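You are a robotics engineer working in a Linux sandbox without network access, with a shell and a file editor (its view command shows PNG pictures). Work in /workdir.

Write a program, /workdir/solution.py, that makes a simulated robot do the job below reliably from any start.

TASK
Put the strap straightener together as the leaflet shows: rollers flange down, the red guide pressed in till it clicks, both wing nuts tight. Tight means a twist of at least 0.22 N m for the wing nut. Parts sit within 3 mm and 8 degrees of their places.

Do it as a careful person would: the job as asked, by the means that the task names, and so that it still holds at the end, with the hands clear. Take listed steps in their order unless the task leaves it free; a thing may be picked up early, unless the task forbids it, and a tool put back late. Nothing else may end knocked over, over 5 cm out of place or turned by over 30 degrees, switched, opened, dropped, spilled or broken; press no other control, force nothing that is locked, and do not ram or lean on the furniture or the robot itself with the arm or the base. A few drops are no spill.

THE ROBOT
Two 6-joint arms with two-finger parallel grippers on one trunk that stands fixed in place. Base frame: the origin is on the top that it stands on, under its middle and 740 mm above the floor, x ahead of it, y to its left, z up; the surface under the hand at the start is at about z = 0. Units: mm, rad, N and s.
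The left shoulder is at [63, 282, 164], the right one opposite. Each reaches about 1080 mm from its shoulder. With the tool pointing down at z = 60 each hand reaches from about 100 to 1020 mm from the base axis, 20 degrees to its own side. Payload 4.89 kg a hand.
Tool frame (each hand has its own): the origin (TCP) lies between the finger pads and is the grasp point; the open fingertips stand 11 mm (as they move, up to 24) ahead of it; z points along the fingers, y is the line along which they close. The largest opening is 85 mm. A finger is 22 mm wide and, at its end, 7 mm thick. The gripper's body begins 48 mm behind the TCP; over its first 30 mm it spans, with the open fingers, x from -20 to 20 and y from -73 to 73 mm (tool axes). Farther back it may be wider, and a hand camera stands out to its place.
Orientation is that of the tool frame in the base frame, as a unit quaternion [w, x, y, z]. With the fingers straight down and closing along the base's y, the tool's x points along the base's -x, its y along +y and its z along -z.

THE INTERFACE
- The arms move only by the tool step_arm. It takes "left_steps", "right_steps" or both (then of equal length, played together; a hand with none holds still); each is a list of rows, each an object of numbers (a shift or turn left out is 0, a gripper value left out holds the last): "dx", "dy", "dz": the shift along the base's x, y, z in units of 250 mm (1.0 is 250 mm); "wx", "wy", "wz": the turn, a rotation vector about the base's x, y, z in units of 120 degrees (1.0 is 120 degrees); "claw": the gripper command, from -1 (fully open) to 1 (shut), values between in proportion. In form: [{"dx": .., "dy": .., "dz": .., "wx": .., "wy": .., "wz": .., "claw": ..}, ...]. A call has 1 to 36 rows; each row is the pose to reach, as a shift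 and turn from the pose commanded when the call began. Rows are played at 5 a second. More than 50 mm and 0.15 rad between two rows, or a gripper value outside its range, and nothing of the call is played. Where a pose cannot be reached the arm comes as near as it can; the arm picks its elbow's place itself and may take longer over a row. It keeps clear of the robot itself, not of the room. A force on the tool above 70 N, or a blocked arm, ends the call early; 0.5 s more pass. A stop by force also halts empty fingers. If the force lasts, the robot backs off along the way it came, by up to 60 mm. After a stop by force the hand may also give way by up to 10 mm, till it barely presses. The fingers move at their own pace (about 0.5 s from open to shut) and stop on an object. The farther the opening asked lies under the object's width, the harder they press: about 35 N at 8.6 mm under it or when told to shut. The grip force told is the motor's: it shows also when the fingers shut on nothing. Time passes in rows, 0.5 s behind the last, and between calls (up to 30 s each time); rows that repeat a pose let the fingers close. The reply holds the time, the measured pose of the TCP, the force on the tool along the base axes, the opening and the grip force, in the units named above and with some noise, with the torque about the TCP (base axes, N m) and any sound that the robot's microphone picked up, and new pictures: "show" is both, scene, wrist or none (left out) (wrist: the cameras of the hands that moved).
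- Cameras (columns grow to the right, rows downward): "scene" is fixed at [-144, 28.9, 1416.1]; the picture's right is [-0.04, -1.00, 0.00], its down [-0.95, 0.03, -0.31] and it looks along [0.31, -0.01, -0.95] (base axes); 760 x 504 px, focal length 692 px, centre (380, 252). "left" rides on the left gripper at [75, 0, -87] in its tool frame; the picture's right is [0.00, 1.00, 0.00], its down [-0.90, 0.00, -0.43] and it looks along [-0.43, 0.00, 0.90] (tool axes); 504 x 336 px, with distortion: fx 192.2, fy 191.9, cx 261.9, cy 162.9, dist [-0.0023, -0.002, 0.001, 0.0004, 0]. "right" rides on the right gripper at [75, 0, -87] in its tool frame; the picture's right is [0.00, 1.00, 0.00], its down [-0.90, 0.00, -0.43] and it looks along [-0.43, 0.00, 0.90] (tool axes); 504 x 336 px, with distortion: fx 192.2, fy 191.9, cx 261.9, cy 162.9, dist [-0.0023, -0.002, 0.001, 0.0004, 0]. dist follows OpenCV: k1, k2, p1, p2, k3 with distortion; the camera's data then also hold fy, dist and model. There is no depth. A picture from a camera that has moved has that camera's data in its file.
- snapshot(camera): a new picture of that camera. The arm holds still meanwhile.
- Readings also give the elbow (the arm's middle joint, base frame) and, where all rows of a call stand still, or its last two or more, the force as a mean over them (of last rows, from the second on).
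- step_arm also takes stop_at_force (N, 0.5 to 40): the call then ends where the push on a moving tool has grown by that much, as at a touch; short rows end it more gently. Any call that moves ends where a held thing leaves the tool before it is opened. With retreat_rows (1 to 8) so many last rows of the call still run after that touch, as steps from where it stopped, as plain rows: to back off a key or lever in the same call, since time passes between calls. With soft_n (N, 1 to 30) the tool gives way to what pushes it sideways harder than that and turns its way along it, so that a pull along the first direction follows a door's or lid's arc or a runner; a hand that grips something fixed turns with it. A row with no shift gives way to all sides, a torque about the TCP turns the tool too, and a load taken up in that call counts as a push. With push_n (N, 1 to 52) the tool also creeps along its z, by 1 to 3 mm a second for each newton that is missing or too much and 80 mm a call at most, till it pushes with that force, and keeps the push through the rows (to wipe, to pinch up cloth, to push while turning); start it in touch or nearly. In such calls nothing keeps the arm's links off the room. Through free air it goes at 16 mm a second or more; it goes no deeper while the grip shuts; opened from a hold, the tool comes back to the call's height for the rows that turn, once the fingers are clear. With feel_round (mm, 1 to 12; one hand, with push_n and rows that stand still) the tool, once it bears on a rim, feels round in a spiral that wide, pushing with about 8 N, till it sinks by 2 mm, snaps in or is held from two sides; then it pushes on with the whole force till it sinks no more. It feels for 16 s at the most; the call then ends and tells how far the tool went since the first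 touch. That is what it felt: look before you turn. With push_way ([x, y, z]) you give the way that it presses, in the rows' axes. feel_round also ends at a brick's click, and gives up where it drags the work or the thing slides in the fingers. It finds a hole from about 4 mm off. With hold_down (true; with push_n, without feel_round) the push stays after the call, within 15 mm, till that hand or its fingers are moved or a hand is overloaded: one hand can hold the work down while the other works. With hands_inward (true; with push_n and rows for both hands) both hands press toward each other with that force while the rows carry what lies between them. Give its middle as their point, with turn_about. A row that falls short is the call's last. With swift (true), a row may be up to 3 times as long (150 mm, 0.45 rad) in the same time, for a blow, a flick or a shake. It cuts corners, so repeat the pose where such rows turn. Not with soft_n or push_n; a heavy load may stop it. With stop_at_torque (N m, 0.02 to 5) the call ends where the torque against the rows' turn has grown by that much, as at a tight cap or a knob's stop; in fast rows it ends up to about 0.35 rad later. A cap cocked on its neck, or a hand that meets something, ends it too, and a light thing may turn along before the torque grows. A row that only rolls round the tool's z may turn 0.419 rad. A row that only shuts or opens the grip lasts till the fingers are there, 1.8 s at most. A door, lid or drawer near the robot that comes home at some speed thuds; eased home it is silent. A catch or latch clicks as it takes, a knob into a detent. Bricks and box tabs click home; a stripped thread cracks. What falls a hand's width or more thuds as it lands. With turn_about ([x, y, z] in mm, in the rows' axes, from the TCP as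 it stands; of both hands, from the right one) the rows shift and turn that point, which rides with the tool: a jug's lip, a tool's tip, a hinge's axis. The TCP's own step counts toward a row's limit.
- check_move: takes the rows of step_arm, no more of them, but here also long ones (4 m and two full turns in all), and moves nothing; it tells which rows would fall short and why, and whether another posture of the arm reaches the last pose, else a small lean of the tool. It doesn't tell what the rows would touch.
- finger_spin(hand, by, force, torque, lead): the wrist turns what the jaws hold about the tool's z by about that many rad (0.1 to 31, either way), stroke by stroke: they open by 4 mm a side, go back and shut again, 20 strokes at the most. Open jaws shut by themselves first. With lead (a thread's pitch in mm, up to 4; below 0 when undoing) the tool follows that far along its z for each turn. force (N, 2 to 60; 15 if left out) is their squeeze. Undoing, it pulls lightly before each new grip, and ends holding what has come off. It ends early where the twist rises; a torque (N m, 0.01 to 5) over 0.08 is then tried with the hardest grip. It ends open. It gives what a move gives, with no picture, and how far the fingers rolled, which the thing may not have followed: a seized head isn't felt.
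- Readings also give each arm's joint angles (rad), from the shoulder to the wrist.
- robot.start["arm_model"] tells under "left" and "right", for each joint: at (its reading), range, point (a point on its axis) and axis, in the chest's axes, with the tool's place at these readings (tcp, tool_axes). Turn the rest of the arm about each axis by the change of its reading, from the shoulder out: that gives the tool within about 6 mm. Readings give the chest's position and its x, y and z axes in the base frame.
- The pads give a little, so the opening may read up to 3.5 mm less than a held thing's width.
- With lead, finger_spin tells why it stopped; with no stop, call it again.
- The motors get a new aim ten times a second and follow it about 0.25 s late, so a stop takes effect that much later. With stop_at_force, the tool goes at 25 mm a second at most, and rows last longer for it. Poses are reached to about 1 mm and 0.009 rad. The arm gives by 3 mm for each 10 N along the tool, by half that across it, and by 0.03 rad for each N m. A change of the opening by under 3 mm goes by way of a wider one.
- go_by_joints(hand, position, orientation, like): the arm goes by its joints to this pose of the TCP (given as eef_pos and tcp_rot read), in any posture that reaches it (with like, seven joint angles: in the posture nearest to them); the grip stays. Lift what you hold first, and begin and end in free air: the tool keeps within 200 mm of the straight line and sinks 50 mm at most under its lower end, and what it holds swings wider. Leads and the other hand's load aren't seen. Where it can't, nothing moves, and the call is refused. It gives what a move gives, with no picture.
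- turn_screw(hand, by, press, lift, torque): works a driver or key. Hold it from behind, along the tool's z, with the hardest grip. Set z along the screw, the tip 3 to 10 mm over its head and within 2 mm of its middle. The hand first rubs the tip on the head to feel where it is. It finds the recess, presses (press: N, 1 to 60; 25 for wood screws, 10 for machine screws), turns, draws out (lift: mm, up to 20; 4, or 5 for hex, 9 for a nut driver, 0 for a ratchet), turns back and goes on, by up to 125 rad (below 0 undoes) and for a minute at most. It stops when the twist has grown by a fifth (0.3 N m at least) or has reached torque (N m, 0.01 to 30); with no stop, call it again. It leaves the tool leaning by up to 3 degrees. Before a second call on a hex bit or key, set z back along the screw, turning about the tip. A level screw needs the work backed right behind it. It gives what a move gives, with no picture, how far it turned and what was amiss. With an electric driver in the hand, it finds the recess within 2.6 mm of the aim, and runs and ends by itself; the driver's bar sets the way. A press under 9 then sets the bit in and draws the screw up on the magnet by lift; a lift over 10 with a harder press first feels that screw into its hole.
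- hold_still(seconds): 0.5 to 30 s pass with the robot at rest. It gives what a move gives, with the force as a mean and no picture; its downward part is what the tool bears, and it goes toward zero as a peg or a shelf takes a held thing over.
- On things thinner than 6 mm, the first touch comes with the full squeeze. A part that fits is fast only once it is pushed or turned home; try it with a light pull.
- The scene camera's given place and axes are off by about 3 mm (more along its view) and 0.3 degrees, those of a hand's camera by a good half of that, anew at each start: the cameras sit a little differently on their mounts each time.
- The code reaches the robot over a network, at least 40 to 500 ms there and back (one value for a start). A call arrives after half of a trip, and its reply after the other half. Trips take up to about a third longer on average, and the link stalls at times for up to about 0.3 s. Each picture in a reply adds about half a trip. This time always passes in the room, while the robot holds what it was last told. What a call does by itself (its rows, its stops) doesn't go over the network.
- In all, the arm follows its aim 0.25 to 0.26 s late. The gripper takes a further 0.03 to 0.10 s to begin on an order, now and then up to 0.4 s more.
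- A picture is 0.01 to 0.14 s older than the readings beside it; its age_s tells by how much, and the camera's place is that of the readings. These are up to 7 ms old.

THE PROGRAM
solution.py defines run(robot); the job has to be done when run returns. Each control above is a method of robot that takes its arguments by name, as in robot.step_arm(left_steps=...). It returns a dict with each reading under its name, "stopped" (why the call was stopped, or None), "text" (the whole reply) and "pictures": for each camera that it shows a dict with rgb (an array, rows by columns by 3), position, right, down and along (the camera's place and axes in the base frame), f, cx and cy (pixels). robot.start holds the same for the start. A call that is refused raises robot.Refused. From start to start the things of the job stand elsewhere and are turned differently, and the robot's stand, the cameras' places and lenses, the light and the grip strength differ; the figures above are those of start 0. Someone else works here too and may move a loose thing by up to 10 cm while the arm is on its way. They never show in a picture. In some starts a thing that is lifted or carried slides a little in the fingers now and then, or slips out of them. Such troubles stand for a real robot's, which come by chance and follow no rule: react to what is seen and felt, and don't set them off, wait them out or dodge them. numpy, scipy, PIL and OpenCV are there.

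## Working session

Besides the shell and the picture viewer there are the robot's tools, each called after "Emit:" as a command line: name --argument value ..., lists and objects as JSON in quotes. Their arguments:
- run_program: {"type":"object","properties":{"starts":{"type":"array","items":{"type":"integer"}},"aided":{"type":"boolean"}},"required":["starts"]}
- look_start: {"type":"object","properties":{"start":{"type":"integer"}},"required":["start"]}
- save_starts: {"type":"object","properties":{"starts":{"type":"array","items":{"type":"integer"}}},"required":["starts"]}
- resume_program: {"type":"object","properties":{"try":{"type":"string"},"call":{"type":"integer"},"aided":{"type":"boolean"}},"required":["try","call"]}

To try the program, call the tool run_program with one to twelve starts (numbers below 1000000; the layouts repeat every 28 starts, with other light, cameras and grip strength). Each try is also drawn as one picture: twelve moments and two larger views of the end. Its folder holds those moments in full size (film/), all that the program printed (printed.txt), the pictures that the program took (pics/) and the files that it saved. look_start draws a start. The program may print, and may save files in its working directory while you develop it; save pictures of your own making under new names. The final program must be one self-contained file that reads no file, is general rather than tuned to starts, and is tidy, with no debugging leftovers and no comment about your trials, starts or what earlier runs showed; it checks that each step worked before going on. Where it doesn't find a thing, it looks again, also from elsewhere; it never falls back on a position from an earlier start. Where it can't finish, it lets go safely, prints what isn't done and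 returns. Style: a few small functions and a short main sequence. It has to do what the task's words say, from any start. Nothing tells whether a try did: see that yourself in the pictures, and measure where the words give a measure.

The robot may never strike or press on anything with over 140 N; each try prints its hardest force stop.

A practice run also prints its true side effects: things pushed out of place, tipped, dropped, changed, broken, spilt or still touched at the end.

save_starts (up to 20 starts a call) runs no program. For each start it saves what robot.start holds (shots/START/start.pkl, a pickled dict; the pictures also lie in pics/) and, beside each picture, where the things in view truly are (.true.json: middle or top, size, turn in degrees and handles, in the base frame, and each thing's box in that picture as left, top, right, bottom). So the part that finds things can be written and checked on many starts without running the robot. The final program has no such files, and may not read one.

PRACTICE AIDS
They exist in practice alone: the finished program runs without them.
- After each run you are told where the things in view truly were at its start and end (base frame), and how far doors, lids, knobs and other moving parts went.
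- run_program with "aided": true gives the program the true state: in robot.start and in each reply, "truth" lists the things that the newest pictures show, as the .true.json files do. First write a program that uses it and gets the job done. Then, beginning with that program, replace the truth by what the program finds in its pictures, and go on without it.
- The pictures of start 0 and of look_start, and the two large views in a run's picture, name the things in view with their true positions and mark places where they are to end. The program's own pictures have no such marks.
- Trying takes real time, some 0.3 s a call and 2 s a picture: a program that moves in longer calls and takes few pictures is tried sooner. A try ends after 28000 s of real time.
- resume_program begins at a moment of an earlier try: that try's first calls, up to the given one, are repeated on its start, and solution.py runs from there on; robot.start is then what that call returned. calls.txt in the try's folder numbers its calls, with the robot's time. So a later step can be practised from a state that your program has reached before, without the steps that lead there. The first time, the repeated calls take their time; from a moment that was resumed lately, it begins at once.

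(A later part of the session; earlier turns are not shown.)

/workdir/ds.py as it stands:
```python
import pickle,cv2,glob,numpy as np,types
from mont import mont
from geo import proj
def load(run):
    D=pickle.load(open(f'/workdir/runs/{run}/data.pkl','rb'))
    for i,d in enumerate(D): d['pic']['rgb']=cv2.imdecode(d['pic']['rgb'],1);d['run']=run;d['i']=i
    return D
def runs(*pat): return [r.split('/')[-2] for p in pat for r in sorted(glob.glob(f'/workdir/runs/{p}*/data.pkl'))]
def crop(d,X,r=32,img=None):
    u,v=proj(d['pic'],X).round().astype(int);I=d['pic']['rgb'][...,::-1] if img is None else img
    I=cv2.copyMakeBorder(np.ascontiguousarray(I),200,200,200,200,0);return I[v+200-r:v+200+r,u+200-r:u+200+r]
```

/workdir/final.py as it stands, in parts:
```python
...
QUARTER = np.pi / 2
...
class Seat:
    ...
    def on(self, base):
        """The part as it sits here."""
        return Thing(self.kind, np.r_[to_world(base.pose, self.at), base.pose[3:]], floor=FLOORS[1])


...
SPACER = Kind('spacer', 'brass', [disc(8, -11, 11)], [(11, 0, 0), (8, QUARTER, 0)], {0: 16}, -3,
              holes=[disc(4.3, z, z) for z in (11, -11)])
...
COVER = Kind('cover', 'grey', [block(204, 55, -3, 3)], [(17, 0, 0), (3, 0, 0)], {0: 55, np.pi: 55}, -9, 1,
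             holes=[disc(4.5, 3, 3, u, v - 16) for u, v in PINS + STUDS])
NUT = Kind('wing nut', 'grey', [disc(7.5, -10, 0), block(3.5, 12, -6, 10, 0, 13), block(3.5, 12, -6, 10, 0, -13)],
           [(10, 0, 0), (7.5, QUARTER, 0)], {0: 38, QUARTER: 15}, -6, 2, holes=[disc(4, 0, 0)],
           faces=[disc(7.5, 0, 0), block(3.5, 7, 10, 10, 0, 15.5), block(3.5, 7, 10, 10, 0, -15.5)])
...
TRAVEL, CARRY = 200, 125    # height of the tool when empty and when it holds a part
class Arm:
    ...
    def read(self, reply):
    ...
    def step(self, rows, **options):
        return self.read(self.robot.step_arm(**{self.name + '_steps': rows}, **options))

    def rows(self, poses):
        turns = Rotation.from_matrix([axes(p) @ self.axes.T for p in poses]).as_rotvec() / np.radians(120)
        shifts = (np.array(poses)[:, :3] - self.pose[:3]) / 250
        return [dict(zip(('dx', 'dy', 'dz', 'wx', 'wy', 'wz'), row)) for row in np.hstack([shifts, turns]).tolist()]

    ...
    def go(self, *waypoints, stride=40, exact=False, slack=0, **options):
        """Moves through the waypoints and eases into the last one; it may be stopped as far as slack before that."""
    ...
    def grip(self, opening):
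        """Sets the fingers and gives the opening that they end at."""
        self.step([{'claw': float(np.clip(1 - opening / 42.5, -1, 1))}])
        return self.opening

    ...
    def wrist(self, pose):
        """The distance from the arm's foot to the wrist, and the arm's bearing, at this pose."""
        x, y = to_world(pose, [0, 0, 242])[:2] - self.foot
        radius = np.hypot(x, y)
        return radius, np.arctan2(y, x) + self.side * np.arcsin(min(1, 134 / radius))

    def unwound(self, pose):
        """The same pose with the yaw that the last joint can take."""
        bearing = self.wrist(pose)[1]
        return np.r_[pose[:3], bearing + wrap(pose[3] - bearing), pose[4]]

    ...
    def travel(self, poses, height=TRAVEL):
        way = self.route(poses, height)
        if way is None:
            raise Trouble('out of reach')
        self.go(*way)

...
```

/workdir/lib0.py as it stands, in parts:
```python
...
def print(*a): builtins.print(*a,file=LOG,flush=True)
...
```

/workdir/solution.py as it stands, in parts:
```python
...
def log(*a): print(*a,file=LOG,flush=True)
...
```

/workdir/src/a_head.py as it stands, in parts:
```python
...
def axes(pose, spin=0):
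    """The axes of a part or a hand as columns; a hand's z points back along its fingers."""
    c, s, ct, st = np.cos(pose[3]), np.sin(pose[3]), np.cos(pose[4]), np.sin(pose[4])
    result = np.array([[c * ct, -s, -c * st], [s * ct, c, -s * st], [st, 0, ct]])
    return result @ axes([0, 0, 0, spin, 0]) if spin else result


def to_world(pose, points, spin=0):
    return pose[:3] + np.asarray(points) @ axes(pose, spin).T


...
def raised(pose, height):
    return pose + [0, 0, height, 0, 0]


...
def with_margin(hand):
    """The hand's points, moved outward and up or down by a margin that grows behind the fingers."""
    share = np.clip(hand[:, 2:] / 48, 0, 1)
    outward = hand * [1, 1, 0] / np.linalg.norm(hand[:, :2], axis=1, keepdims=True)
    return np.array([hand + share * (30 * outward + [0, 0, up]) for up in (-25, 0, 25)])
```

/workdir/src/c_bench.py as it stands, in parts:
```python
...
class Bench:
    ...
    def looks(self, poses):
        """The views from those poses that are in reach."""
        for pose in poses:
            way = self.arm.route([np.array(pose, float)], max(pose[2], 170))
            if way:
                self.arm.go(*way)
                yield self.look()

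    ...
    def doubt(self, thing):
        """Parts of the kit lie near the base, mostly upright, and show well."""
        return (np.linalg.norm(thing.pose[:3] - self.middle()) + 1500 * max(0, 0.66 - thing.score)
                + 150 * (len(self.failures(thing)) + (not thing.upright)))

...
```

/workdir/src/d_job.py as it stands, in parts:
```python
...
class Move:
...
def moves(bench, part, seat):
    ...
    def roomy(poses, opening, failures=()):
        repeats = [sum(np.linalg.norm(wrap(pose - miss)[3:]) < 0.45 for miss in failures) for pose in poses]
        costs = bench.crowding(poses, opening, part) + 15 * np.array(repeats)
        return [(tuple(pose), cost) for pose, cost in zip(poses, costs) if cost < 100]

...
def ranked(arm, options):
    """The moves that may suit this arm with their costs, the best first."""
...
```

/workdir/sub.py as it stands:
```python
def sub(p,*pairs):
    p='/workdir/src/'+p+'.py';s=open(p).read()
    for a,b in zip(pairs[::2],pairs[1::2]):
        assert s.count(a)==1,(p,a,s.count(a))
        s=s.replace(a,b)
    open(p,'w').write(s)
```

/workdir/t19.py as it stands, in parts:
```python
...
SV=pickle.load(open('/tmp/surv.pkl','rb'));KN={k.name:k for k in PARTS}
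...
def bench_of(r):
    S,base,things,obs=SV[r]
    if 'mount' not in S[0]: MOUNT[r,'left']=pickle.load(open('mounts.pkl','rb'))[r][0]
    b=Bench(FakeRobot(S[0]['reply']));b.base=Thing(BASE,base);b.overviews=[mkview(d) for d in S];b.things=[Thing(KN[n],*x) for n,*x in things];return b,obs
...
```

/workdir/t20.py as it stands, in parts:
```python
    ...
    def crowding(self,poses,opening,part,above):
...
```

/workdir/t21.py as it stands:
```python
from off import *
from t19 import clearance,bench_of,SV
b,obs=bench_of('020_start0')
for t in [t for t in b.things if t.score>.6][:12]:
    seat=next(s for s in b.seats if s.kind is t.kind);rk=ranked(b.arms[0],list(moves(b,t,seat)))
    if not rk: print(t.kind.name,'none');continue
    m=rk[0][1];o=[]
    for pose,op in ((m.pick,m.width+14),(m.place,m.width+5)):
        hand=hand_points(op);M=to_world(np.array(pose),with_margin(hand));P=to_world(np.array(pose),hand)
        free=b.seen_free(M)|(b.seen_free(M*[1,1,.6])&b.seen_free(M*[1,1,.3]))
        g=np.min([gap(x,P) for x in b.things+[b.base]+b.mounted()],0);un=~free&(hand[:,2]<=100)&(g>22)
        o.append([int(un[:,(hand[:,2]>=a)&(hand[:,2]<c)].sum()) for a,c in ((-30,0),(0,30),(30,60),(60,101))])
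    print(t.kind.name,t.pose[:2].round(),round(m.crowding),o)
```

```bash
cd /workdir && python3 - <<'E'
from sub import sub
sub('c_bench',"def crowding(self, poses, opening, part):","def crowding(self, poses, opening, part, at_base):",
"""        margins = np.array([to_world(pose, with_margin(hand)) for pose in poses]).swapaxes(0, 1)
""","""        cost = 0.6 * (np.maximum(0, 7 - nearest) ** 2).sum(0) + 100 * (nearest < -2.5).any(0)
        if at_base:
            return cost
        margins = np.array([to_world(pose, with_margin(hand)) for pose in poses]).swapaxes(0, 1)
""","        return 0.6 * (np.maximum(0, 7 - nearest) ** 2).sum(0) + 100 * (nearest < -2.5).any(0) + 0.3 * unseen + 0.03 * unseen ** 2","        return cost + 0.5 * unseen + 0.03 * unseen ** 2")
sub('d_job',"def roomy(poses, opening, failures=()):","def roomy(poses, opening, failures=(), at_base=False):",
"bench.crowding(poses, opening, part) +","bench.crowding(poses, opening, part, at_base) +",
"for goal in goals], width + 5))","for goal in goals], width + 5, at_base=bool(seat)))")
E
python3 t20.py "[None]" | cut -c1-260; python3 t21.py | cut -c1-70
cat > t22.py <<'E'
from off import *
from t19 import clearance,bench_of,SV
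for r in SV:
    b,obs=bench_of(r);out=[]
    for t in b.things:
        if b.doubt(t)>600: continue
        seat=next(s for s in b.seats if s.kind is t.kind);o=list(moves(b,t,seat));c=min([(k[0][0],k[0][1].crowding) for A in b.arms if (k:=ranked(A,o))] or [(999,999)])
        if c[0]>22 or b.doubt(t)>480: out.append('%s(%.0f,%.0f) d%.0f c%.0f/%.0f'%(t.kind.name[:3],*t.pose[:2],b.doubt(t),*c))
    print(r,' | '.join(out))
E
python3 t22.py | cut -c1-250
```

```text
None 
 real [(16, 6, 9, '0_start0whi'), (16, 6, 9, '7_start0whi'), (16, 6, 10, '0_start0whi'), (16, 6, 10, '7_start0whi'), (33, 27, 35, '9_start10whi')] max cost 36 
 false crowd [17, 20] 
 base crowd [1.  5.5 9. ]
orange roller [ 148. -239.] 1 [[0, 0, 0, 1], [15, 23, 23, 18]]
orange roller [ 385. -323.] 1 [[0, 0, 0, 2], [18, 21, 20, 12]]
cover [368. -47.] 60 [[0, 3, 26, 8], [30, 12, 9, 1]]
white roller [551. 156.] 6 [[0, 0, 0, 8], [6, 3, 21, 15]]
white roller [410. 146.] 0 [[0, 0, 0, 0], [6, 3, 21, 15]]
white roller [118.  26.] 10 [[0, 0, 2, 13], [18, 43, 19, 14]]
spacer [ 149. -156.] 0 [[0, 0, 0, 0], [0, 32, 12, 12]]
spacer [  90. -220.] 1 [[0, 0, 0, 2], [0, 32, 12, 12]]
axle [201. 139.] 2 [[0, 0, 3, 1], [36, 6, 12, 12]]
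axle [200. 169.] 1 [[0, 0, 0, 1], [36, 9, 8, 11]]
guide [438. -67.] 65 [[0, 6, 15, 14], [18, 9, 1, 3]]
axle none
017_start0 cov(368,-47) d106 c105/57 | gui(438,-67) d263 c78/60
018_start15 cov(393,492) d159 c999/999 | ora(11,299) d381 c999/999 | gui(269,246) d339 c28/25 | win(181,612) d190 c999/999 | spa(378,287) d503 c3/3
018_start23 cov(405,-31) d159 c30/20 | win(415,-258) d286 c24/24 | spa(476,-204) d290 c23/5
018_start3 cov(371,-29) d121 c49/47 | gui(185,-317) d291 c30/27 | win(-11,-219) d444 c999/999
018_start9 cov(376,-60) d230 c42/33 | win(21,-239) d267 c93/93
019_start1 cov(403,-30) d221 c38/35
019_start10 cov(365,-17) d107 c68/60 | whi(461,-7) d203 c35/27 | gui(297,-346) d322 c27/26
019_start11 cov(325,-89) d127 c55/47 | axl(37,190) d400 c35/17 | axl(23,217) d483 c32/24 | axl(50,164) d391 c25/17
019_start12 cov(378,-26) d102 c88/80 | cov(619,-146) d517 c999/999 | gui(44,-230) d553 c28/19
019_start13 cov(370,36) d149 c61/29 | win(446,52) d218 c999/999 | cov(580,-193) d575 c999/999
019_start19 cov(374,86) d124 c85/77 | spa(450,23) d200 c36/28
019_start2 cov(376,2) d114 c106/57 | gui(440,-132) d196 c54/36 | win(85,-291) d315 c999/999 | axl(70,123) d283 c23/16
019_start4 cov(390,-49) d130 c52/44 | win(362,122) d173 c32/31
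019_start5 cov(379,-36) d129 c30/27 | win(11,-270) d366 c999/999 | win(114,-66) d216 c23/22
019_start6 cov(378,-37) d117 c62/60 | whi(454,43) d209 c23/21
019_start7 cov(370,22) d99 c98/49 | win(447,-43) d184 c999/999 | win(233,-246) d266 c30/29
019_start8 cov(377,-18) d122 c81/80
020_start0 cov(368,-47) d105 c108/60 | gui(438,-67) d253 c84/65
020_start13 cov(370,36) d149 c24/22 | win(445,52) d266 c999/999
020_start15 cov(394,493) d159 c999/999 | gui(271,246) d343 c22/13 | win(181,612) d201 c64/52 | whi(485,625) d353 c23/4
020_start9 cov(377,-60) d231 c52/49
```

```bash
cd /workdir && python3 - <<'E'
from sub import sub
sub('b_arm','''        """Moves through the waypoints and eases into the last one; it may be stopped as far as slack before that."""''',
'''        """Moves through the waypoints and eases into the last one.  Tells if it was stopped within slack of that."""''',
"< slack:\n                return\n","< slack:\n                return True\n",
"            poses = poses[count:]\n","            poses = poses[count:]\n        return False\n")
sub('c_bench',"        self.overviews = (self.overviews + views)[-24:]\n","        self.overviews += views\n        del self.overviews[12:-16]\n",
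"        xs = np.maximum(290,","        self.overviews += self.looks([[470, ys[1], 400, -arm.side * QUARTER, 0]])\n        xs = np.maximum(290,")
sub('z_dev',"def log(*a): print('%6.1f'%CLOCK[0],","def log(*a): print('%6.1f'%CLOCK[0],",
"log('END')","log('END cpu %.0f'%time.process_time())")
E
cat > src/t_nut.py <<'E'

_leaflet=leaflet
def leaflet(): return [s for s in _leaflet() if s.kind in (SPACER,COVER,NUT)]
def tighten(arm):
    A=arm;robot=arm.robot;h=A.name
    def say(tag,pic=False):
        o=robot.last;tr=robot.r.snapshot(camera=h).get('truth') or [] if pic else []
        log('NUT',tag,A.pose[:3].round(1),'yaw %.1f'%np.degrees(A.pose[3]),'w',A.opening,'F',o[h+'_contact_force'],'T',o[h+'_torque'],
            [(t['name'][:4],t['centre'],t['yaw'],t['tilt']) for t in tr if t['name'].startswith('straight') or t['name']=='wing nut' and np.linalg.norm(t['centre']-A.pose[:3])<40])
    say('start',True)
    axis=A.pose.copy();end=A.bearing-2.0
    for k in range(18):
        end=min(end,A.pose[3])
        st=A.go(np.r_[axis[:2],A.pose[2]-(A.pose[3]-end)*.2-.3,end,0],exact=True,slack=10,stop_at_torque=.1);say('turn%d'%k,k%3==0 or st)
        if st: break
        A.grip(48);A.go(np.r_[axis[:2],A.pose[2],A.pose[3]+np.pi,0],exact=True);A.grip(0);say(' grip')
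    for k in range(8):
        o=A.read(robot.hold_still(seconds=.5));say('  still',True)
        if abs(o[h+'_torque'][2])>.45: break
        p=A.pose.copy();o=A.step(A.rows([p-[0,0,0,a,0] for a in (.03,.06,.08,.08)]))
    A.grip(48);A.read(robot.hold_still(seconds=.5));say('open',True)
E
./mk z_dev t_nut
```

```text
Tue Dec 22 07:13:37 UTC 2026
```

Emit:
run_program --starts '[7,13]' --aided true

```text
start 7: the program ran to its end; ended at 780 s after 438 calls; force stops 0; side effects: none; picture: runs/022_start7/film.png
truly, at the start (base frame, mm): straightener base middle [273.0, 17.0, 30.0], turned -89.0 degrees; roller middle [431.0, 277.0, 11.0], turned 128.0 degrees; roller middle [112.0, -77.0, 11.0], turned 41.0 degrees; roller middle [139.0, 82.0, 11.0], turned 97.0 degrees; roller middle [387.0, -167.0, 11.0], turned 88.0 degrees; roller middle [359.0, 234.0, 11.0], turned 53.0 degrees; brass spacer middle [83.0, -14.0, 11.0], turned -166.0 degrees; cover plate middle [371.0, 22.0, 17.0], turned -92.0 degrees; wing nut middle [448.0, -42.0, 10.0], turned 34.0 degrees; wing nut middle [234.0, -247.0, 10.0], turned 127.0 degrees; strap guide middle [298.0, -179.0, 17.0], turned 157.0 degrees; leaflet middle [606.0, -18.0, 133.0], turned -84.0 degrees; woven hamper middle [600.0, 450.0, 90.0], turned -85.0 degrees; plate rest middle [370.0, 22.0, 7.0], turned -92.0 degrees; axle holder middle [193.0, 246.0, 10.0], turned -79.0 degrees
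truly, at the end (base frame, mm): straightener base middle [273.0, 18.0, 30.0], turned -89.0 degrees; roller middle [431.0, 277.0, 11.0], turned 128.0 degrees; roller middle [112.0, -77.0, 11.0], turned 41.0 degrees; roller middle [139.0, 82.0, 11.0], turned 97.0 degrees; roller middle [387.0, -167.0, 11.0], turned 88.0 degrees; roller middle [359.0, 234.0, 11.0], turned 53.0 degrees; cover plate middle [275.0, 4.0, 43.0], turned -89.0 degrees; wing nut middle [294.0, -83.0, 56.0], turned 85.0 degrees; wing nut middle [290.0, 93.0, 56.0], turned 102.0 degrees; strap guide middle [298.0, -179.0, 17.0], turned 157.0 degrees; plate rest middle [371.0, 22.0, 7.0], turned -92.0 degrees; brass pin middle [285.0, -365.0, 23.0], turned -90.0 degrees; leaflet middle [606.0, -18.0, 133.0], turned -84.0 degrees; brass pin middle [235.0, -365.0, 23.0], turned -90.0 degrees; handle holder middle [260.0, -390.0, 12.0], turned -90.0 degrees; basket handle middle [260.0, -415.0, 65.0], turned -90.0 degrees
wing nut: row 1 steps farther than a row can; nothing moved
The straightener is put together.

start 13: the program ran to its end; ended at 906 s after 430 calls; force stops 0; side effects: none; picture: runs/022_start13/film.png
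truly, at the start (base frame, mm): straightener base middle [263.0, -65.0, 30.0], turned -86.0 degrees; axle middle [246.0, 284.0, 28.0], turned -78.0 degrees; roller middle [136.0, 36.0, 11.0], turned 70.0 degrees; axle middle [252.0, 255.0, 28.0], turned -78.0 degrees; roller middle [165.0, -93.0, 11.0], turned 16.0 degrees; axle middle [258.0, 225.0, 28.0], turned -78.0 degrees; roller middle [25.0, 182.0, 11.0], turned -51.0 degrees; axle middle [265.0, 196.0, 28.0], turned -78.0 degrees; roller middle [94.0, -266.0, 11.0], turned -39.0 degrees; axle middle [271.0, 167.0, 28.0], turned -78.0 degrees; roller middle [345.0, 204.0, 11.0], turned 167.0 degrees; brass spacer middle [393.0, -133.0, 11.0], turned -27.0 degrees; brass spacer middle [408.0, -175.0, 11.0], turned -137.0 degrees; cover plate middle [371.0, 36.0, 17.0], turned -88.0 degrees; wing nut middle [447.0, 52.0, 10.0], turned -42.0 degrees; wing nut middle [292.0, -271.0, 10.0], turned -104.0 degrees
truly, at the end (base frame, mm): straightener base middle [261.0, -64.0, 30.0], turned -86.0 degrees; axle middle [246.0, 284.0, 28.0], turned -78.0 degrees; roller middle [136.0, 36.0, 11.0], turned 70.0 degrees; axle middle [252.0, 255.0, 28.0], turned -78.0 degrees; roller middle [165.0, -93.0, 11.0], turned 16.0 degrees; axle middle [258.0, 225.0, 28.0], turned -78.0 degrees; roller middle [25.0, 182.0, 11.0], turned -51.0 degrees; axle middle [265.0, 196.0, 28.0], turned -78.0 degrees; roller middle [94.0, -266.0, 11.0], turned -39.0 degrees; axle middle [271.0, 167.0, 28.0], turned -78.0 degrees; roller middle [345.0, 204.0, 11.0], turned 167.0 degrees; brass spacer middle [275.0, 12.0, 29.0], turned -26.0 degrees; brass spacer middle [288.0, -163.0, 29.0], turned -148.0 degrees; cover plate middle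 [264.0, -77.0, 43.0], turned -86.0 degrees; wing nut middle [287.0, -163.0, 56.0], turned 82.0 degrees; wing nut middle [275.0, 12.0, 56.0], turned -143.0 degrees
wing nut: row 1 steps farther than a row can; nothing moved
The straightener is put together.
```

```bash
cd /workdir; ./sm 022; grep -E "NUT|PLAN win" runs/022_start7/log.txt | cut -c1-210 | head -60
```

```text
== runs/022_start13 35 pics,  906.0 END cpu 26
  35.1 CALIB left 0.87 [ 0.9  0.4 -1.3] [249.6, -78.1, 0.0, -86.0, 0.0]
 556.9 PLAN win(445,52,10 y49 t0 s0) 0.61 left RELAY [434.7, 60.4, 27.3, -40.6, 33.8] [326.8, -292.6, 27.3, 240.0, 33.8] w 15 crowd 60 checks 4
 564.3 PLAN win(446,52,10 y49 t0 s0) 0.38 left RELAY [439.3, 57.7, 27.7, -40.9, 22.5] [320.0, -265.0, 27.7, 270.0, 22.5] w 15 crowd 74 checks 3
== runs/022_start7 36 pics,  780.2 END cpu 30
  30.2 CALIB left 0.87 [-1.1  0.5 -1.8] [259.9, 3.4, 0.0, -88.9, 0.0]
 186.3 PLAN win(448,-43,10 y-58 t0 s0) 0.69 left RELAY [440.0, -48.2, 27.7, 31.7, 22.5] [320.0, -274.4, 27.7, 270.0, 22.5] w 15 crowd 13 checks 4
 194.4 PLAN win(448,-43,10 y124 t0 s0) 0.60 left RELAY [440.4, -47.8, 27.7, 33.7, 22.5] [320.0, -274.4, 27.7, 270.0, 22.5] w 15 crowd 17 checks 3
 186.3 PLAN win(448,-43,10 y-58 t0 s0) 0.69 left RELAY [440.0, -48.2, 27.7, 31.7, 22.5] [320.0, -274.4, 27.7, 270.0, 22.5] w 15 crowd 13 checks 4
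 194.4 PLAN win(448,-43,10 y124 t0 s0) 0.60 left RELAY [440.4, -47.8, 27.7, 33.7, 22.5] [320.0, -274.4, 27.7, 270.0, 22.5] w 15 crowd 17 checks 3
 223.7 PLAN win(234,-246,10 y36 t0 s0) 0.66 left seat [234.3, -246.5, 26.7, 35.9, 0.0] [290.5, 92.2, 80.7, 31.1, 0.0] w 38 crowd 2 checks 11
 231.2 PLAN win(234,-247,10 y37 t0 s0) 0.75 left seat [233.8, -247.0, 26.7, 36.5, 0.0] [290.5, 92.2, 80.7, 31.1, 0.0] w 38 crowd 2 checks 3
 254.4 NUT start [289.9  92.9  79.6] yaw 30.9 w 37.7 F [0.2, -0.2, 0.2] T [-0.05, 0.06, -0.01] [('stra', [273.0, 17.0, 30.0], -89.0, 0), ('wing', [290.0, 93.0, 63.0], 121.0, 0)]
 262.3 NUT turn0 [290.2  93.   78.8] yaw -149.6 w 37.7 F [3.3, 2.2, -0.4] T [-0.03, -0.03, 0.02] [('stra', [273.0, 17.0, 30.0], -89.0, 0), ('wing', [290.0, 93.0, 63.0], -59.0, 0)]
 273.0 NUT  grip [289.8  93.1  79.3] yaw 30.4 w 37.8 F [-0.3, 0.2, 3.1] T [0.0, 0.0, -0.01] []
 280.6 NUT turn1 [289.8  93.   78.7] yaw -150.1 w 37.8 F [-4.0, 5.4, 3.9] T [-0.05, -0.05, 0.03] []
 291.4 NUT  grip [289.7  92.9  79.3] yaw 29.9 w 37.9 F [-1.2, 0.5, 2.5] T [0.03, 0.05, -0.02] []
 299.0 NUT turn2 [289.8  93.   78.6] yaw -149.8 w 37.9 F [-3.7, -1.6, 2.6] T [0.02, 0.03, 0.05] []
 309.2 NUT  grip [290.6  93.5  78.7] yaw 29.9 w 37.9 F [-0.9, -0.2, -0.4] T [0.0, 0.0, -0.04] []
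 316.9 NUT turn3 [288.8  92.4  78.1] yaw -149.4 w 37.9 F [-8.4, -0.7, 4.9] T [-0.1, 0.06, 0.08] [('stra', [273.0, 17.0, 30.0], -89.0, 0), ('wing', [290.0, 93.0, 61.0], 122.0, 0)]
 327.5 NUT  grip [289.8  93.   78.2] yaw 30.7 w 38.1 F [-1.0, -0.5, 0.3] T [-0.01, 0.0, 0.02] []
 335.6 NUT turn4 [289.2  92.8  77.7] yaw -149.7 w 38.1 F [-2.1, 2.6, 0.9] T [-0.02, -0.08, 0.02] []
 345.4 NUT  grip [290.2  93.7  78.2] yaw 30.4 w 38.1 F [-0.9, 2.3, 1.1] T [0.09, 0.04, 0.01] []
 353.1 NUT turn5 [288.5  92.5  77.6] yaw -149.5 w 38.1 F [-7.9, 1.0, 4.0] T [-0.07, 0.04, 0.06] []
 363.2 NUT  grip [289.7  93.9  78. ] yaw 30.3 w 37.8 F [1.0, 0.2, -0.1] T [0.06, 0.04, 0.03] []
 370.9 NUT turn6 [289.   92.8  77. ] yaw -149.9 w 37.8 F [-12.5, 0.1, 2.7] T [0.08, 0.21, 0.02] [('stra', [273.0, 17.0, 30.0], -89.0, 0), ('wing', [290.0, 93.0, 59.0], -59.0, 0)]
 381.8 NUT  grip [289.6  93.   76.7] yaw 29.8 w 37.9 F [0.1, 0.5, 0.1] T [-0.01, -0.03, -0.01] []
 390.0 NUT turn7 [290.1  93.3  76.1] yaw -149.9 w 37.9 F [0.1, 6.6, 3.7] T [0.01, 0.04, 0.06] []
 400.7 NUT  grip [289.4  93.   75.4] yaw 30.1 w 38.2 F [-1.3, 1.8, 1.2] T [0.02, 0.0, -0.01] []
 408.8 NUT turn8 [290.   93.4  74.6] yaw -149.7 w 38.2 F [-0.7, 6.1, -0.2] T [0.17, 0.04, -0.02] []
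 419.0 NUT  grip [289.5  93.3  74.5] yaw 30.3 w 37.9 F [-2.4, 2.4, 0.6] T [0.04, 0.03, 0.0] []
 427.0 NUT turn9 [289.3  93.4  73.6] yaw -149.9 w 37.9 F [-6.0, 4.5, 3.3] T [0.14, 0.11, 0.04] [('stra', [272.0, 17.0, 30.0], -88.0, 0), ('wing', [289.0, 93.0, 57.0], 122.0, 0)]
 437.9 NUT  grip [289.8  93.9  73.5] yaw 30.1 w 38.0 F [-2.3, 3.8, 0.9] T [-0.05, -0.04, -0.03] []
 446.8 NUT turn10 [290.2  93.1  72.7] yaw -149.5 w 38.0 F [-8.8, 2.4, 1.5] T [0.11, 0.11, 0.01] []
 457.4 NUT  grip [289.6  92.9  72.9] yaw 29.9 w 37.6 F [0.5, 0.3, 0.4] T [0.01, -0.01, -0.05] []
 466.6 NUT turn11 [290.8  93.4  72.1] yaw -149.4 w 37.6 F [3.3, 8.2, 0.7] T [0.06, -0.1, 0.02] []
 477.3 NUT  grip [289.9  93.3  72.5] yaw 30.5 w 38.1 F [0.9, -3.3, 2.5] T [0.07, 0.04, -0.01] []
 478.4 NUT turn12 [289.9  93.3  72.4] yaw 25.3 w 38.1 F [0.7, -0.5, 0.4] T [0.18, 0.04, -0.07] [('stra', [273.0, 18.0, 30.0], -89.0, 0), ('wing', [290.0, 94.0, 56.0], 119.0, 0)]
 479.7 NUT   still [289.9  93.3  72.4] yaw 25.3 w 38.1 F [0.5, 0.2, 0.6] T [0.04, 0.04, -0.06] [('stra', [273.0, 18.0, 30.0], -89.0, 0), ('wing', [290.0, 94.0, 56.0], 120.0, 0)]
 482.5 NUT   still [289.9  93.3  72.4] yaw 20.9 w 38.1 F [-1.2, 1.2, 0.9] T [-0.07, 0.03, 0.03] [('stra', [273.0, 18.0, 30.0], -89.0, 0), ('wing', [290.0, 94.0, 56.0], 115.0, 0)]
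 485.2 NUT   still [289.9  93.3  72.3] yaw 16.6 w 38.1 F [0.3, 0.8, 0.1] T [0.08, -0.01, 0.02] [('stra', [273.0, 18.0, 30.0], -89.0, 0), ('wing', [290.0, 94.0, 56.0], 111.0, 0)]
 488.0 NUT   still [289.8  93.4  72.3] yaw 11.8 w 38.1 F [0.0, 0.4, 0.9] T [0.07, 0.04, 0.1] [('stra', [273.0, 18.0, 30.0], -89.0, 0), ('wing', [290.0, 94.0, 56.0], 106.0, 0)]
 490.7 NUT   still [289.8  93.4  72.3] yaw 7.5 w 38.1 F [0.5, 0.0, 0.8] T [-0.07, 0.06, 0.11] [('stra', [273.0, 18.0, 30.0], -89.0, 0), ('wing', [290.0, 94.0, 56.0], 102.0, 0)]
 493.5 NUT   still [289.9  93.5  72.3] yaw 2.5 w 38.1 F [-0.1, 1.2, 1.0] T [-0.13, 0.04, 0.13] [('stra', [273.0, 18.0, 30.0], -89.0, 0), ('wing', [290.0, 94.0, 56.0], 102.0, 0)]
 496.3 NUT   still [289.9  93.5  72.3] yaw -1.9 w 37.6 F [0.7, -1.4, -0.8] T [0.16, -0.03, 0.01] [('stra', [273.0, 18.0, 30.0], -89.0, 0), ('wing', [290.0, 94.0, 56.0], 102.0, 0)]
 499.0 NUT   still [289.9  93.5  72.3] yaw -6.7 w 36.7 F [-0.3, 0.3, 1.9] T [-0.09, -0.01, -0.03] [('stra', [273.0, 18.0, 30.0], -89.0, 0), ('wing', [290.0, 94.0, 56.0], 102.0, 0)]
 502.8 NUT open [289.9  93.6  72.3] yaw -11.1 w 48.0 F [0.7, 0.2, 0.2] T [0.02, 0.0, 0.0] [('stra', [273.0, 18.0, 30.0], -89.0, 0), ('wing', [290.0, 94.0, 56.0], 102.0, 0)]
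 505.7 PLAN win(317,-267,10 y205 t0 s0) 0.58 left seat [316.7, -266.6, 26.7, 25.0, 0.0] [294.2, -83.1, 80.7, 16.1, 0.0] w 38 crowd 1 checks 4
 511.1 PLAN win(317,-267,10 y205 t0 s0) 0.76 left seat [316.8, -267.1, 26.7, 24.7, 0.0] [294.2, -83.1, 80.7, 16.1, 0.0] w 38 crowd 1 checks 3
 531.5 NUT start [294.  -82.5  79.2] yaw 16.0 w 37.6 F [0.2, -1.8, 1.4] T [0.01, -0.01, -0.03] [('stra', [273.0, 18.0, 30.0], -89.0, 0), ('wing', [294.0, -82.0, 63.0], 106.0, 0)]
 539.4 NUT turn0 [294.7 -82.3  78.6] yaw -165.4 w 37.6 F [4.6, 4.6, 2.5] T [0.03, -0.04, 0.02] [('stra', [273.0, 18.0, 30.0], -89.0, 0), ('wing', [294.0, -82.0, 63.0], -76.0, 0)]
 550.2 NUT  grip [295.2 -82.1  79.2] yaw 14.7 w 38.2 F [-0.3, 4.7, 0.3] T [0.03, 0.0, -0.04] []
 557.9 NUT turn1 [293.3 -82.8  78.6] yaw -165.6 w 37.8 F [0.1, 0.7, 0.9] T [0.0, -0.04, -0.02] []
 568.2 NUT  grip [294.3 -82.4  78.5] yaw 14.5 w 37.3 F [0.0, -0.1, 0.6] T [0.04, -0.03, -0.03] []
 575.8 NUT turn2 [294.2 -82.5  77.8] yaw -165.6 w 37.3 F [-0.1, 0.8, 3.3] T [-0.01, 0.01, 0.07] []
 586.1 NUT  grip [292.7 -82.7  76.6] yaw 14.2 w 37.5 F [-2.2, 3.3, 2.1] T [-0.01, 0.02, 0.01] []
 594.2 NUT turn3 [295.2 -82.2  75.8] yaw -165.6 w 37.5 F [2.9, 2.5, 0.4] T [0.07, -0.06, 0.02] [('stra', [273.0, 18.0, 30.0], -89.0, 0), ('wing', [294.0, -82.0, 61.0], 105.0, 0)]
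 604.6 NUT  grip [293.6 -82.6  76.6] yaw 14.5 w 38.2 F [-0.2, 1.0, 2.2] T [0.03, 0.04, -0.01] []
 612.3 NUT turn4 [294.4 -82.4  76.1] yaw -165.5 w 38.2 F [2.4, 2.1, 2.5] T [0.0, -0.02, 0.05] []
 622.8 NUT  grip [294.4 -82.3  75.9] yaw 14.4 w 37.8 F [0.5, -0.1, -0.4] T [0.02, 0.03, -0.03] []
 630.5 NUT turn5 [293.5 -82.6  75.4] yaw -165.6 w 37.8 F [-0.4, 1.4, 2.7] T [0.01, -0.02, 0.03] []
 640.3 NUT  grip [294.1 -82.5  73.5] yaw 14.3 w 37.6 F [-0.6, 0.4, 0.1] T [0.0, -0.01, 0.01] []
 647.9 NUT turn6 [294.  -82.5  72.9] yaw -165.7 w 37.6 F [-0.5, 0.6, 0.8] T [0.02, 0.0, 0.02] [('stra', [273.0, 18.0, 30.0], -89.0, 0), ('wing', [294.0, -82.0, 59.0], -75.0, 0)]
 658.4 NUT  grip [293.6 -82.4  73.5] yaw 14.0 w 38.1 F [-0.3, 1.2, 2.3] T [0.02, 0.01, -0.01] []
 666.1 NUT turn7 [294.  -82.3  72.8] yaw -165.7 w 38.1 F [-1.0, 0.5, 3.2] T [-0.02, -0.01, 0.06] []
 676.4 NUT  grip [293.5 -82.6  71.7] yaw 14.1 w 37.5 F [-0.5, -1.0, 1.1] T [-0.02, -0.03, -0.01] []
 684.1 NUT turn8 [294.4 -82.3  70.8] yaw -165.3 w 37.5 F [1.7, 2.5, 0.8] T [-0.03, -0.05, 0.03] []
 694.4 NUT  grip [293.5 -82.7  70.6] yaw 14.7 w 37.6 F [0.5, -0.4, -0.5] T [-0.01, 0.01, 0.0] []
```

```bash
cd /workdir; grep -hE "NUT   still|NUT turn1[12]" runs/022_start7/log.txt | tail -10 | cut -c1-200; echo; grep -hE "NUT   still|NUT turn1[12]" runs/022_start13/log.txt | cut -c1-200; echo; grep -B3 -A3 "RELAY" runs/022_start7/log.txt | cut -c1-200 | tail -8; grep -A9 " 194.4 PLAN" runs/022_start7/log.txt | cut -c1-200
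```

```text
 738.9 NUT turn11 [293.9 -82.5  68.9] yaw -165.5 w 37.9 F [-0.9, 0.5, 3.0] T [0.0, 0.05, 0.05] []
 750.3 NUT turn12 [294.6 -82.4  68.9] yaw 8.7 w 38.0 F [-0.1, -0.5, 0.4] T [0.14, -0.03, -0.11] [('stra', [273.0, 18.0, 30.0], -89.0, 0), ('wing', [294.0, -83.0, 56.0], 101.0, 0)]
 751.7 NUT   still [294.6 -82.4  68.9] yaw 8.7 w 38.0 F [-0.5, -0.3, 0.2] T [0.13, 0.06, 0.0] [('stra', [273.0, 18.0, 30.0], -89.0, 0), ('wing', [294.0, -83.0, 56.0], 101.0, 0)]
 754.4 NUT   still [294.7 -82.5  68.9] yaw 4.6 w 38.0 F [-3.1, -2.9, 0.2] T [0.08, 0.04, 0.08] [('stra', [273.0, 18.0, 30.0], -89.0, 0), ('wing', [294.0, -83.0, 56.0], 97.0, 0)]
 757.2 NUT   still [294.7 -82.5  68.9] yaw 0.1 w 38.0 F [-0.2, -0.4, -0.6] T [0.0, -0.04, 0.07] [('stra', [273.0, 18.0, 30.0], -89.0, 0), ('wing', [294.0, -83.0, 56.0], 93.0, 0)]
 759.9 NUT   still [294.7 -82.6  68.9] yaw -4.7 w 38.0 F [0.8, 1.1, 1.5] T [0.06, 0.09, 0.1] [('stra', [273.0, 18.0, 30.0], -89.0, 0), ('wing', [294.0, -83.0, 56.0], 88.0, 0)]
 762.7 NUT   still [294.7 -82.6  68.9] yaw -9.1 w 38.0 F [-0.2, 1.5, 1.1] T [-0.23, 0.03, 0.12] [('stra', [273.0, 18.0, 30.0], -89.0, 0), ('wing', [294.0, -83.0, 56.0], 86.0, 0)]
 765.5 NUT   still [294.7 -82.7  68.9] yaw -13.9 w 37.8 F [0.0, 0.1, 1.1] T [0.03, 0.01, 0.09] [('stra', [273.0, 18.0, 30.0], -89.0, 0), ('wing', [294.0, -83.0, 56.0], 85.0, 0)]
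 768.2 NUT   still [294.7 -82.8  68.9] yaw -18.5 w 37.8 F [-0.1, 1.0, 1.1] T [-0.2, 0.0, 0.03] [('stra', [273.0, 18.0, 30.0], -89.0, 0), ('wing', [294.0, -83.0, 56.0], 85.0, 0)]
 771.0 NUT   still [294.6 -82.8  68.9] yaw -23.3 w 36.9 F [0.3, 1.0, -0.5] T [-0.11, 0.01, -0.1] [('stra', [273.0, 18.0, 30.0], -89.0, 0), ('wing', [294.0, -83.0, 56.0], 85.0, 0)]

 504.9 NUT turn11 [274.9  12.6  75.5] yaw -160.1 w 38.1 F [4.2, 3.5, 3.4] T [0.0, 0.02, 0.0] []
 519.3 NUT turn12 [274.6  12.5  74.9] yaw -30.0 w 38.3 F [0.7, 0.0, 0.3] T [0.01, 0.01, -0.03] [('stra', [261.0, -64.0, 30.0], -86.0, 0), ('wing', [275.0, 12.0, 56.0], -118.0, 0)]
 521.4 NUT   still [274.6  12.5  74.9] yaw -30.0 w 38.3 F [-0.5, 0.0, 0.6] T [0.05, -0.06, -0.03] [('stra', [261.0, -64.0, 30.0], -86.0, 0), ('wing', [275.0, 12.0, 56.0], -118.0, 0)]
 525.2 NUT   still [274.6  12.4  74.8] yaw -34.2 w 38.3 F [-0.2, 0.5, -0.1] T [-0.05, 0.03, 0.06] [('stra', [261.0, -64.0, 30.0], -86.0, 0), ('wing', [275.0, 12.0, 56.0], -122.0, 0)]
 529.0 NUT   still [274.6  12.4  74.8] yaw -38.8 w 38.3 F [0.4, 1.2, 0.7] T [0.14, -0.08, -0.02] [('stra', [261.0, -64.0, 30.0], -86.0, 0), ('wing', [275.0, 12.0, 56.0], -126.0, 0)]
 532.8 NUT   still [274.6  12.4  74.8] yaw -43.6 w 38.3 F [-0.3, 0.6, 0.0] T [0.17, -0.15, 0.02] [('stra', [261.0, -64.0, 30.0], -86.0, 0), ('wing', [275.0, 12.0, 56.0], -131.0, 0)]
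 536.6 NUT   still [274.6  12.4  74.7] yaw -48.0 w 38.3 F [0.0, -0.8, -0.2] T [0.09, -0.13, 0.02] [('stra', [261.0, -64.0, 30.0], -86.0, 0), ('wing', [275.0, 12.0, 56.0], -135.0, 0)]
 540.4 NUT   still [274.6  12.4  74.7] yaw -52.5 w 38.3 F [-0.9, -1.0, 0.0] T [0.09, -0.11, 0.04] [('stra', [261.0, -64.0, 30.0], -86.0, 0), ('wing', [275.0, 12.0, 56.0], -139.0, 0)]
 544.2 NUT   still [274.5  12.4  74.6] yaw -57.0 w 38.3 F [-0.5, 1.0, 0.6] T [-0.16, 0.2, 0.25] [('stra', [261.0, -64.0, 30.0], -86.0, 0), ('wing', [275.0, 12.0, 56.0], -142.0, 0)]
 548.0 NUT   still [274.3  12.8  74.5] yaw -61.8 w 38.3 F [-0.5, 0.9, -0.7] T [0.13, -0.15, 0.04] [('stra', [261.0, -64.0, 30.0], -86.0, 0), ('wing', [275.0, 12.0, 56.0], -143.0, 0)]
 864.5 NUT turn11 [ 286.8 -163.3   72. ] yaw -164.4 w 38.3 F [0.4, -0.4, 0.3] T [0.0, 0.02, -0.09] [('stra', [261.0, -64.0, 30.0], -86.0, 0), ('wing', [287.0, -163.0, 56.0], 108.0, 0)]
 866.6 NUT   still [ 286.8 -163.3   72. ] yaw -164.3 w 38.3 F [0.1, -0.2, -0.5] T [-0.01, 0.01, -0.04] [('stra', [261.0, -64.0, 30.0], -86.0, 0), ('wing', [287.0, -163.0, 56.0], 108.0, 0)]
 870.4 NUT   still [ 286.8 -163.3   72. ] yaw -168.9 w 38.3 F [1.0, 0.2, 0.3] T [0.07, -0.05, 0.0] [('stra', [261.0, -64.0, 30.0], -86.0, 0), ('wing', [287.0, -163.0, 56.0], 103.0, 0)]
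 874.2 NUT   still [ 286.9 -163.2   72. ] yaw -173.3 w 38.3 F [-3.3, 1.4, 0.6] T [-0.01, -0.02, 0.07] [('stra', [261.0, -64.0, 30.0], -86.0, 0), ('wing', [287.0, -163.0, 56.0], 99.0, 0)]
 878.0 NUT   still [ 286.9 -163.2   72. ] yaw -178.1 w 38.3 F [-2.0, 1.2, 1.8] T [-0.09, -0.03, 0.08] [('stra', [261.0, -64.0, 30.0], -86.0, 0), ('wing', [287.0, -163.0, 56.0], 94.0, 0)]
 881.8 NUT   still [ 286.8 -163.1   72. ] yaw -182.7 w 38.3 F [0.2, 0.3, 0.7] T [-0.23, -0.05, 0.09] [('stra', [261.0, -64.0, 30.0], -86.0, 0), ('wing', [287.0, -163.0, 56.0], 90.0, 0)]
 885.6 NUT   still [ 286.8 -163.1   72. ] yaw -187.2 w 38.3 F [-0.3, 0.5, 2.3] T [0.21, 0.0, 0.16] [('stra', [261.0, -64.0, 30.0], -86.0, 0), ('wing', [287.0, -163.0, 56.0], 86.0, 0)]
 889.4 NUT   still [ 286.9 -163.1   72. ] yaw -191.7 w 38.3 F [-0.2, 0.5, -0.8] T [-0.25, 0.01, 0.14] [('stra', [261.0, -64.0, 30.0], -86.0, 0), ('wing', [287.0, -163.0, 56.0], 83.0, 0)]
 893.2 NUT   still [ 286.9 -163.    71.9] yaw -196.2 w 38.3 F [-0.2, -0.2, 0.1] T [-0.22, -0.01, 0.09] [('stra', [261.0, -64.0, 30.0], -86.0, 0), ('wing', [287.0, -163.0, 56.0], 82.0, 0)]

 186.3 PIC 24 look [276.6, 5.5, 126.1, -88.7, 0.5]
 186.3 TRACK True 0.85 [259.7, 3.6, 0.0, -88.9, 0.0]
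 186.3 PLAN win(448,-43,10 y-58 t0 s0) 0.69 left RELAY [440.0, -48.2, 27.7, 31.7, 22.5] [320.0, -274.4, 27.7, 270.0, 22.5] w 15 crowd 13 checks 4
 194.4 PIC 25 pick_up/refind/look [417.0, -63.3, 91.3, 31.6, 22.3]
 194.4 PLAN win(448,-43,10 y124 t0 s0) 0.60 left RELAY [440.4, -47.8, 27.7, 33.7, 22.5] [320.0, -274.4, 27.7, 270.0, 22.5] w 15 crowd 17 checks 3
 198.3 PIC 26 pick_up/look [430.4, -54.0, 52.8, 33.9, 23.0]
 198.3 FINE win(448,-42,10 y124 t0 s0) 0.50 [0.32 0.19 0.01]
 204.6 l pick_up/grip/step {} [440.9, -47.7, 26.9] w 15.2 F [-0.6, -1.2, -0.4]  T [-0.01, 0.01, -0.02]
 194.4 PLAN win(448,-43,10 y124 t0 s0) 0.60 left RELAY [440.4, -47.8, 27.7, 33.7, 22.5] [320.0, -274.4, 27.7, 270.0, 22.5] w 15 crowd 17 checks 3
 198.3 PIC 26 pick_up/look [430.4, -54.0, 52.8, 33.9, 23.0]
 198.3 FINE win(448,-42,10 y124 t0 s0) 0.50 [0.32 0.19 0.01]
 204.6 l pick_up/grip/step {} [440.9, -47.7, 26.9] w 15.2 F [-0.6, -1.2, -0.4]  T [-0.01, 0.01, -0.02]
 219.0 l set_down/go/step {'stop_at_force': 3} [320.3, -274.1, 32.3] w 15.2 F [0.3, -0.5, 0.6]  left hand out of reach, approached as far as the arm can: row 8 (row 8: joint 6 at its end (1 is at the 
 223.7 PIC 27 look_round/scan/looks/look [320.8, -274.6, 201.8, 115.4, 22.0]
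 223.7 THINGS ora(387,-167,10 y-175 t0 s0) 0.82 gui(299,-179,16 y165 t0 s0) 0.65 win(234,-246,10 y36 t0 s0) 0.66 whi(141,83,10 y-75 t0 s0) 0.64 win(317,-267,10 y205 t0 s0) 0.58 spa(283,-371,26 y271 t9
 223.7 TRACK True 0.85 [259.7, 3.6, 0.0, -88.9, 0.0]
 223.7 PLAN win(234,-246,10 y36 t0 s0) 0.66 left seat [234.3, -246.5, 26.7, 35.9, 0.0] [290.5, 92.2, 80.7, 31.1, 0.0] w 38 crowd 2 checks 11
 231.2 PIC 28 pick_up/refind/look [235.5, -246.5, 94.6, 35.7, 0.1]
```

```bash
cd /workdir && sed -n '/^def approach/,$p' src/d_job.py | grep -n "def \|tighten" | head -20; grep -E "PLAN (cov|spa)" runs/022_start{7,13}/log.txt | cut -d: -f2 | cut -c1-190
```

```text
1:def approach(bench, part, seat, *distances):
11:def pick_up(bench, seat):
32:def set_down(arm, pose):
38:def insert(bench, move):
61:def tighten(arm):
69:def let_go(arm):
75:def handle(bench, seat):
89:        tighten(arm)
95:def fill(bench, seat):
108:def run(robot):
  62.3 PLAN spa(83,-14,11 y-160 t0 s0) 0.69 left seat [87.5, -15.2, 31.8, -190.2, 11.2] [294.8, 94.5, 49.8, 211.1, 11.2] w 16 crowd 3 checks 43
  87.4 PLAN spa(83,-15,11 y-160 t0 s0) 0.75 left seat [87.4, -16.6, 31.8, -205.2, 11.2] [294.8, 94.5, 49.8, 211.1, 11.2] w 16 crowd 1 checks 3
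 120.5 PLAN spa(80,28,11 y152 t0 s0) 0.70 left seat [84.2, 30.9, 31.8, -148.0, 11.2] [296.6, -81.3, 49.8, 211.1, 11.2] w 16 crowd 3 checks 4
 125.5 PLAN spa(79,29,11 y152 t0 s0) 0.63 left seat [83.6, 30.0, 31.8, -163.0, 11.2] [297.1, -82.4, 49.8, 196.1, 11.2] w 16 crowd 2 checks 3
 151.3 PLAN cov(371,21,17 y-92 t0 s0) 0.71 left seat [371.3, 24.9, 27.6, -91.8, 11.2] [274.9, 7.6, 53.6, -88.8, 11.2] w 55 crowd 26 checks 4
 157.2 PLAN cov(371,22,17 y-92 t0 s0) 0.81 left seat [371.0, 21.8, 28.0, -92.4, 0.0] [275.0, 3.7, 54.0, -88.8, 0.0] w 55 crowd 29 checks 3
  80.5 PLAN spa(392,-133,11 y-138 t0 s0) 0.69 left seat [392.4, -133.1, 32.3, 26.5, 0.0] [275.9, 11.9, 50.3, 19.0, 0.0] w 16 crowd 2 checks 44
 104.2 PLAN spa(393,-133,11 y18 t0 s0) 0.70 left seat [393.0, -132.6, 32.3, 33.0, 0.0] [275.9, 11.9, 50.3, 34.0, 0.0] w 16 crowd 2 checks 3
 140.9 PLAN spa(408,-174,11 y-166 t0 s0) 0.72 left seat [407.7, -174.3, 32.3, -1.2, 0.0] [288.0, -163.3, 50.3, -11.1, 0.0] w 16 crowd 3 checks 4
 147.9 PLAN spa(408,-174,11 y-166 t0 s0) 0.72 left seat [407.8, -174.3, 32.3, -1.2, 0.0] [288.0, -163.3, 50.3, -11.1, 0.0] w 16 crowd 3 checks 3
 180.4 PLAN cov(370,36,17 y-88 t0 s0) 0.71 left seat [370.1, 39.4, 27.6, -87.7, 11.2] [265.6, -73.7, 53.6, -86.0, 11.2] w 55 crowd 22 checks 4
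 188.6 PLAN cov(371,36,17 y-88 t0 s0) 0.80 left seat [370.5, 39.4, 27.6, -87.8, 11.2] [265.6, -73.7, 53.6, -86.0, 11.2] w 55 crowd 22 checks 3
```

```bash
cd /workdir && python3 - <<'E'
from sub import sub
sub('b_arm',"    def press(self, force, radius):",'''    def roll(self, yaw, opening, pace=0.4, sink=0, **options):
        """Sets the fingers, then rolls the upright hand to this yaw.  Tells if it was stopped."""
        angles = np.linspace(0, yaw - self.pose[3], int(abs(yaw - self.pose[3]) / pace) + 2)
        rows = [dict(zip(('wx', 'wy', 'wz'), (self.axes[:, 2] * angle / np.radians(120)).tolist()), dz=-sink / 250,
                     claw=1 - opening / 42.5) for angle in np.r_[0, 0, angles]]
        return bool(self.step(rows, **options)['stopped'])

    def press(self, force, radius):''')
sub('d_job','''    arm.travel([raised(pose, 14)], CARRY)
    arm.go(raised(pose, -2),''','''    arm.travel([raised(pose, 14)], CARRY)
    arm.go(raised(arm.unwound(pose), -2),''',
'''    count = 24 if seat.kind is NUT else seat.kind.turns
    return [seat.on(bench.base).pose + [0, 0, 0, k * 2 * np.pi / count - spin, 0] for k in range(count)]''',
'''    return [seat.on(bench.base).pose + [0, 0, 0, k * 2 * np.pi / seat.kind.turns - spin, 0] for k in range(seat.kind.turns)]''',
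"(seat and kind is NUT and (tilt or spin))","(seat and kind is NUT and tilt)",
"    turn = move.place[3] - seat.on(bench.base).pose[3]\n","    if seat.kind is NUT:    # with the wrist wound back for screwing\n        move.place[3] = arm.wrist(move.place)[1] + 2.3\n    turn = move.place[3] - seat.on(bench.base).pose[3]\n")
E
cat > src/t_nut.py <<'E'

_leaflet=leaflet
def leaflet(): return [s for s in _leaflet() if s.kind in (SPACER,COVER,NUT)]
def tighten(arm):
    A=arm;robot=arm.robot;h=A.name
    def say(tag,pic=False):
        o=robot.last;tr=robot.r.snapshot(camera=h).get('truth') or [] if pic else []
        log('NUT',tag,A.pose[:3].round(1),'yaw %.1f'%np.degrees(A.pose[3]),'w',A.opening,'F',o[h+'_contact_force'],'T',o[h+'_torque'][2],
            [(t['name'][:4],t['centre'],t['yaw']) for t in tr if t['name'].startswith('straight') or t['name']=='wing nut' and np.linalg.norm(t['centre']-A.pose[:3])<40])
    def tw(): return [A.read(robot.hold_still(seconds=.5))[h+'_torque'][2] for _ in range(4)]
    say('start %s'%tw(),True)
    top=A.pose[3]
    for k in range(17):
        st=A.roll(top-np.pi,0,.4 if k<11 else .12,sink=.6,stop_at_torque=.25);say('turn%d'%k,k%4==0 or k>10 or st)
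        if st: break
        if A.opening>25: top-=QUARTER
        A.roll(top,48,sink=-1.5*(A.opening>25))
    for k in range(8):
        t=tw();say('  still %s'%t,True)
        if np.median(t)>.55: break
        A.roll(A.pose[3]-.1,0,.04)
    A.grip(20);say('open %s'%tw(),True)
E
./mk z_dev t_nut
```

```text
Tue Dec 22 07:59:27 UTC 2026
```

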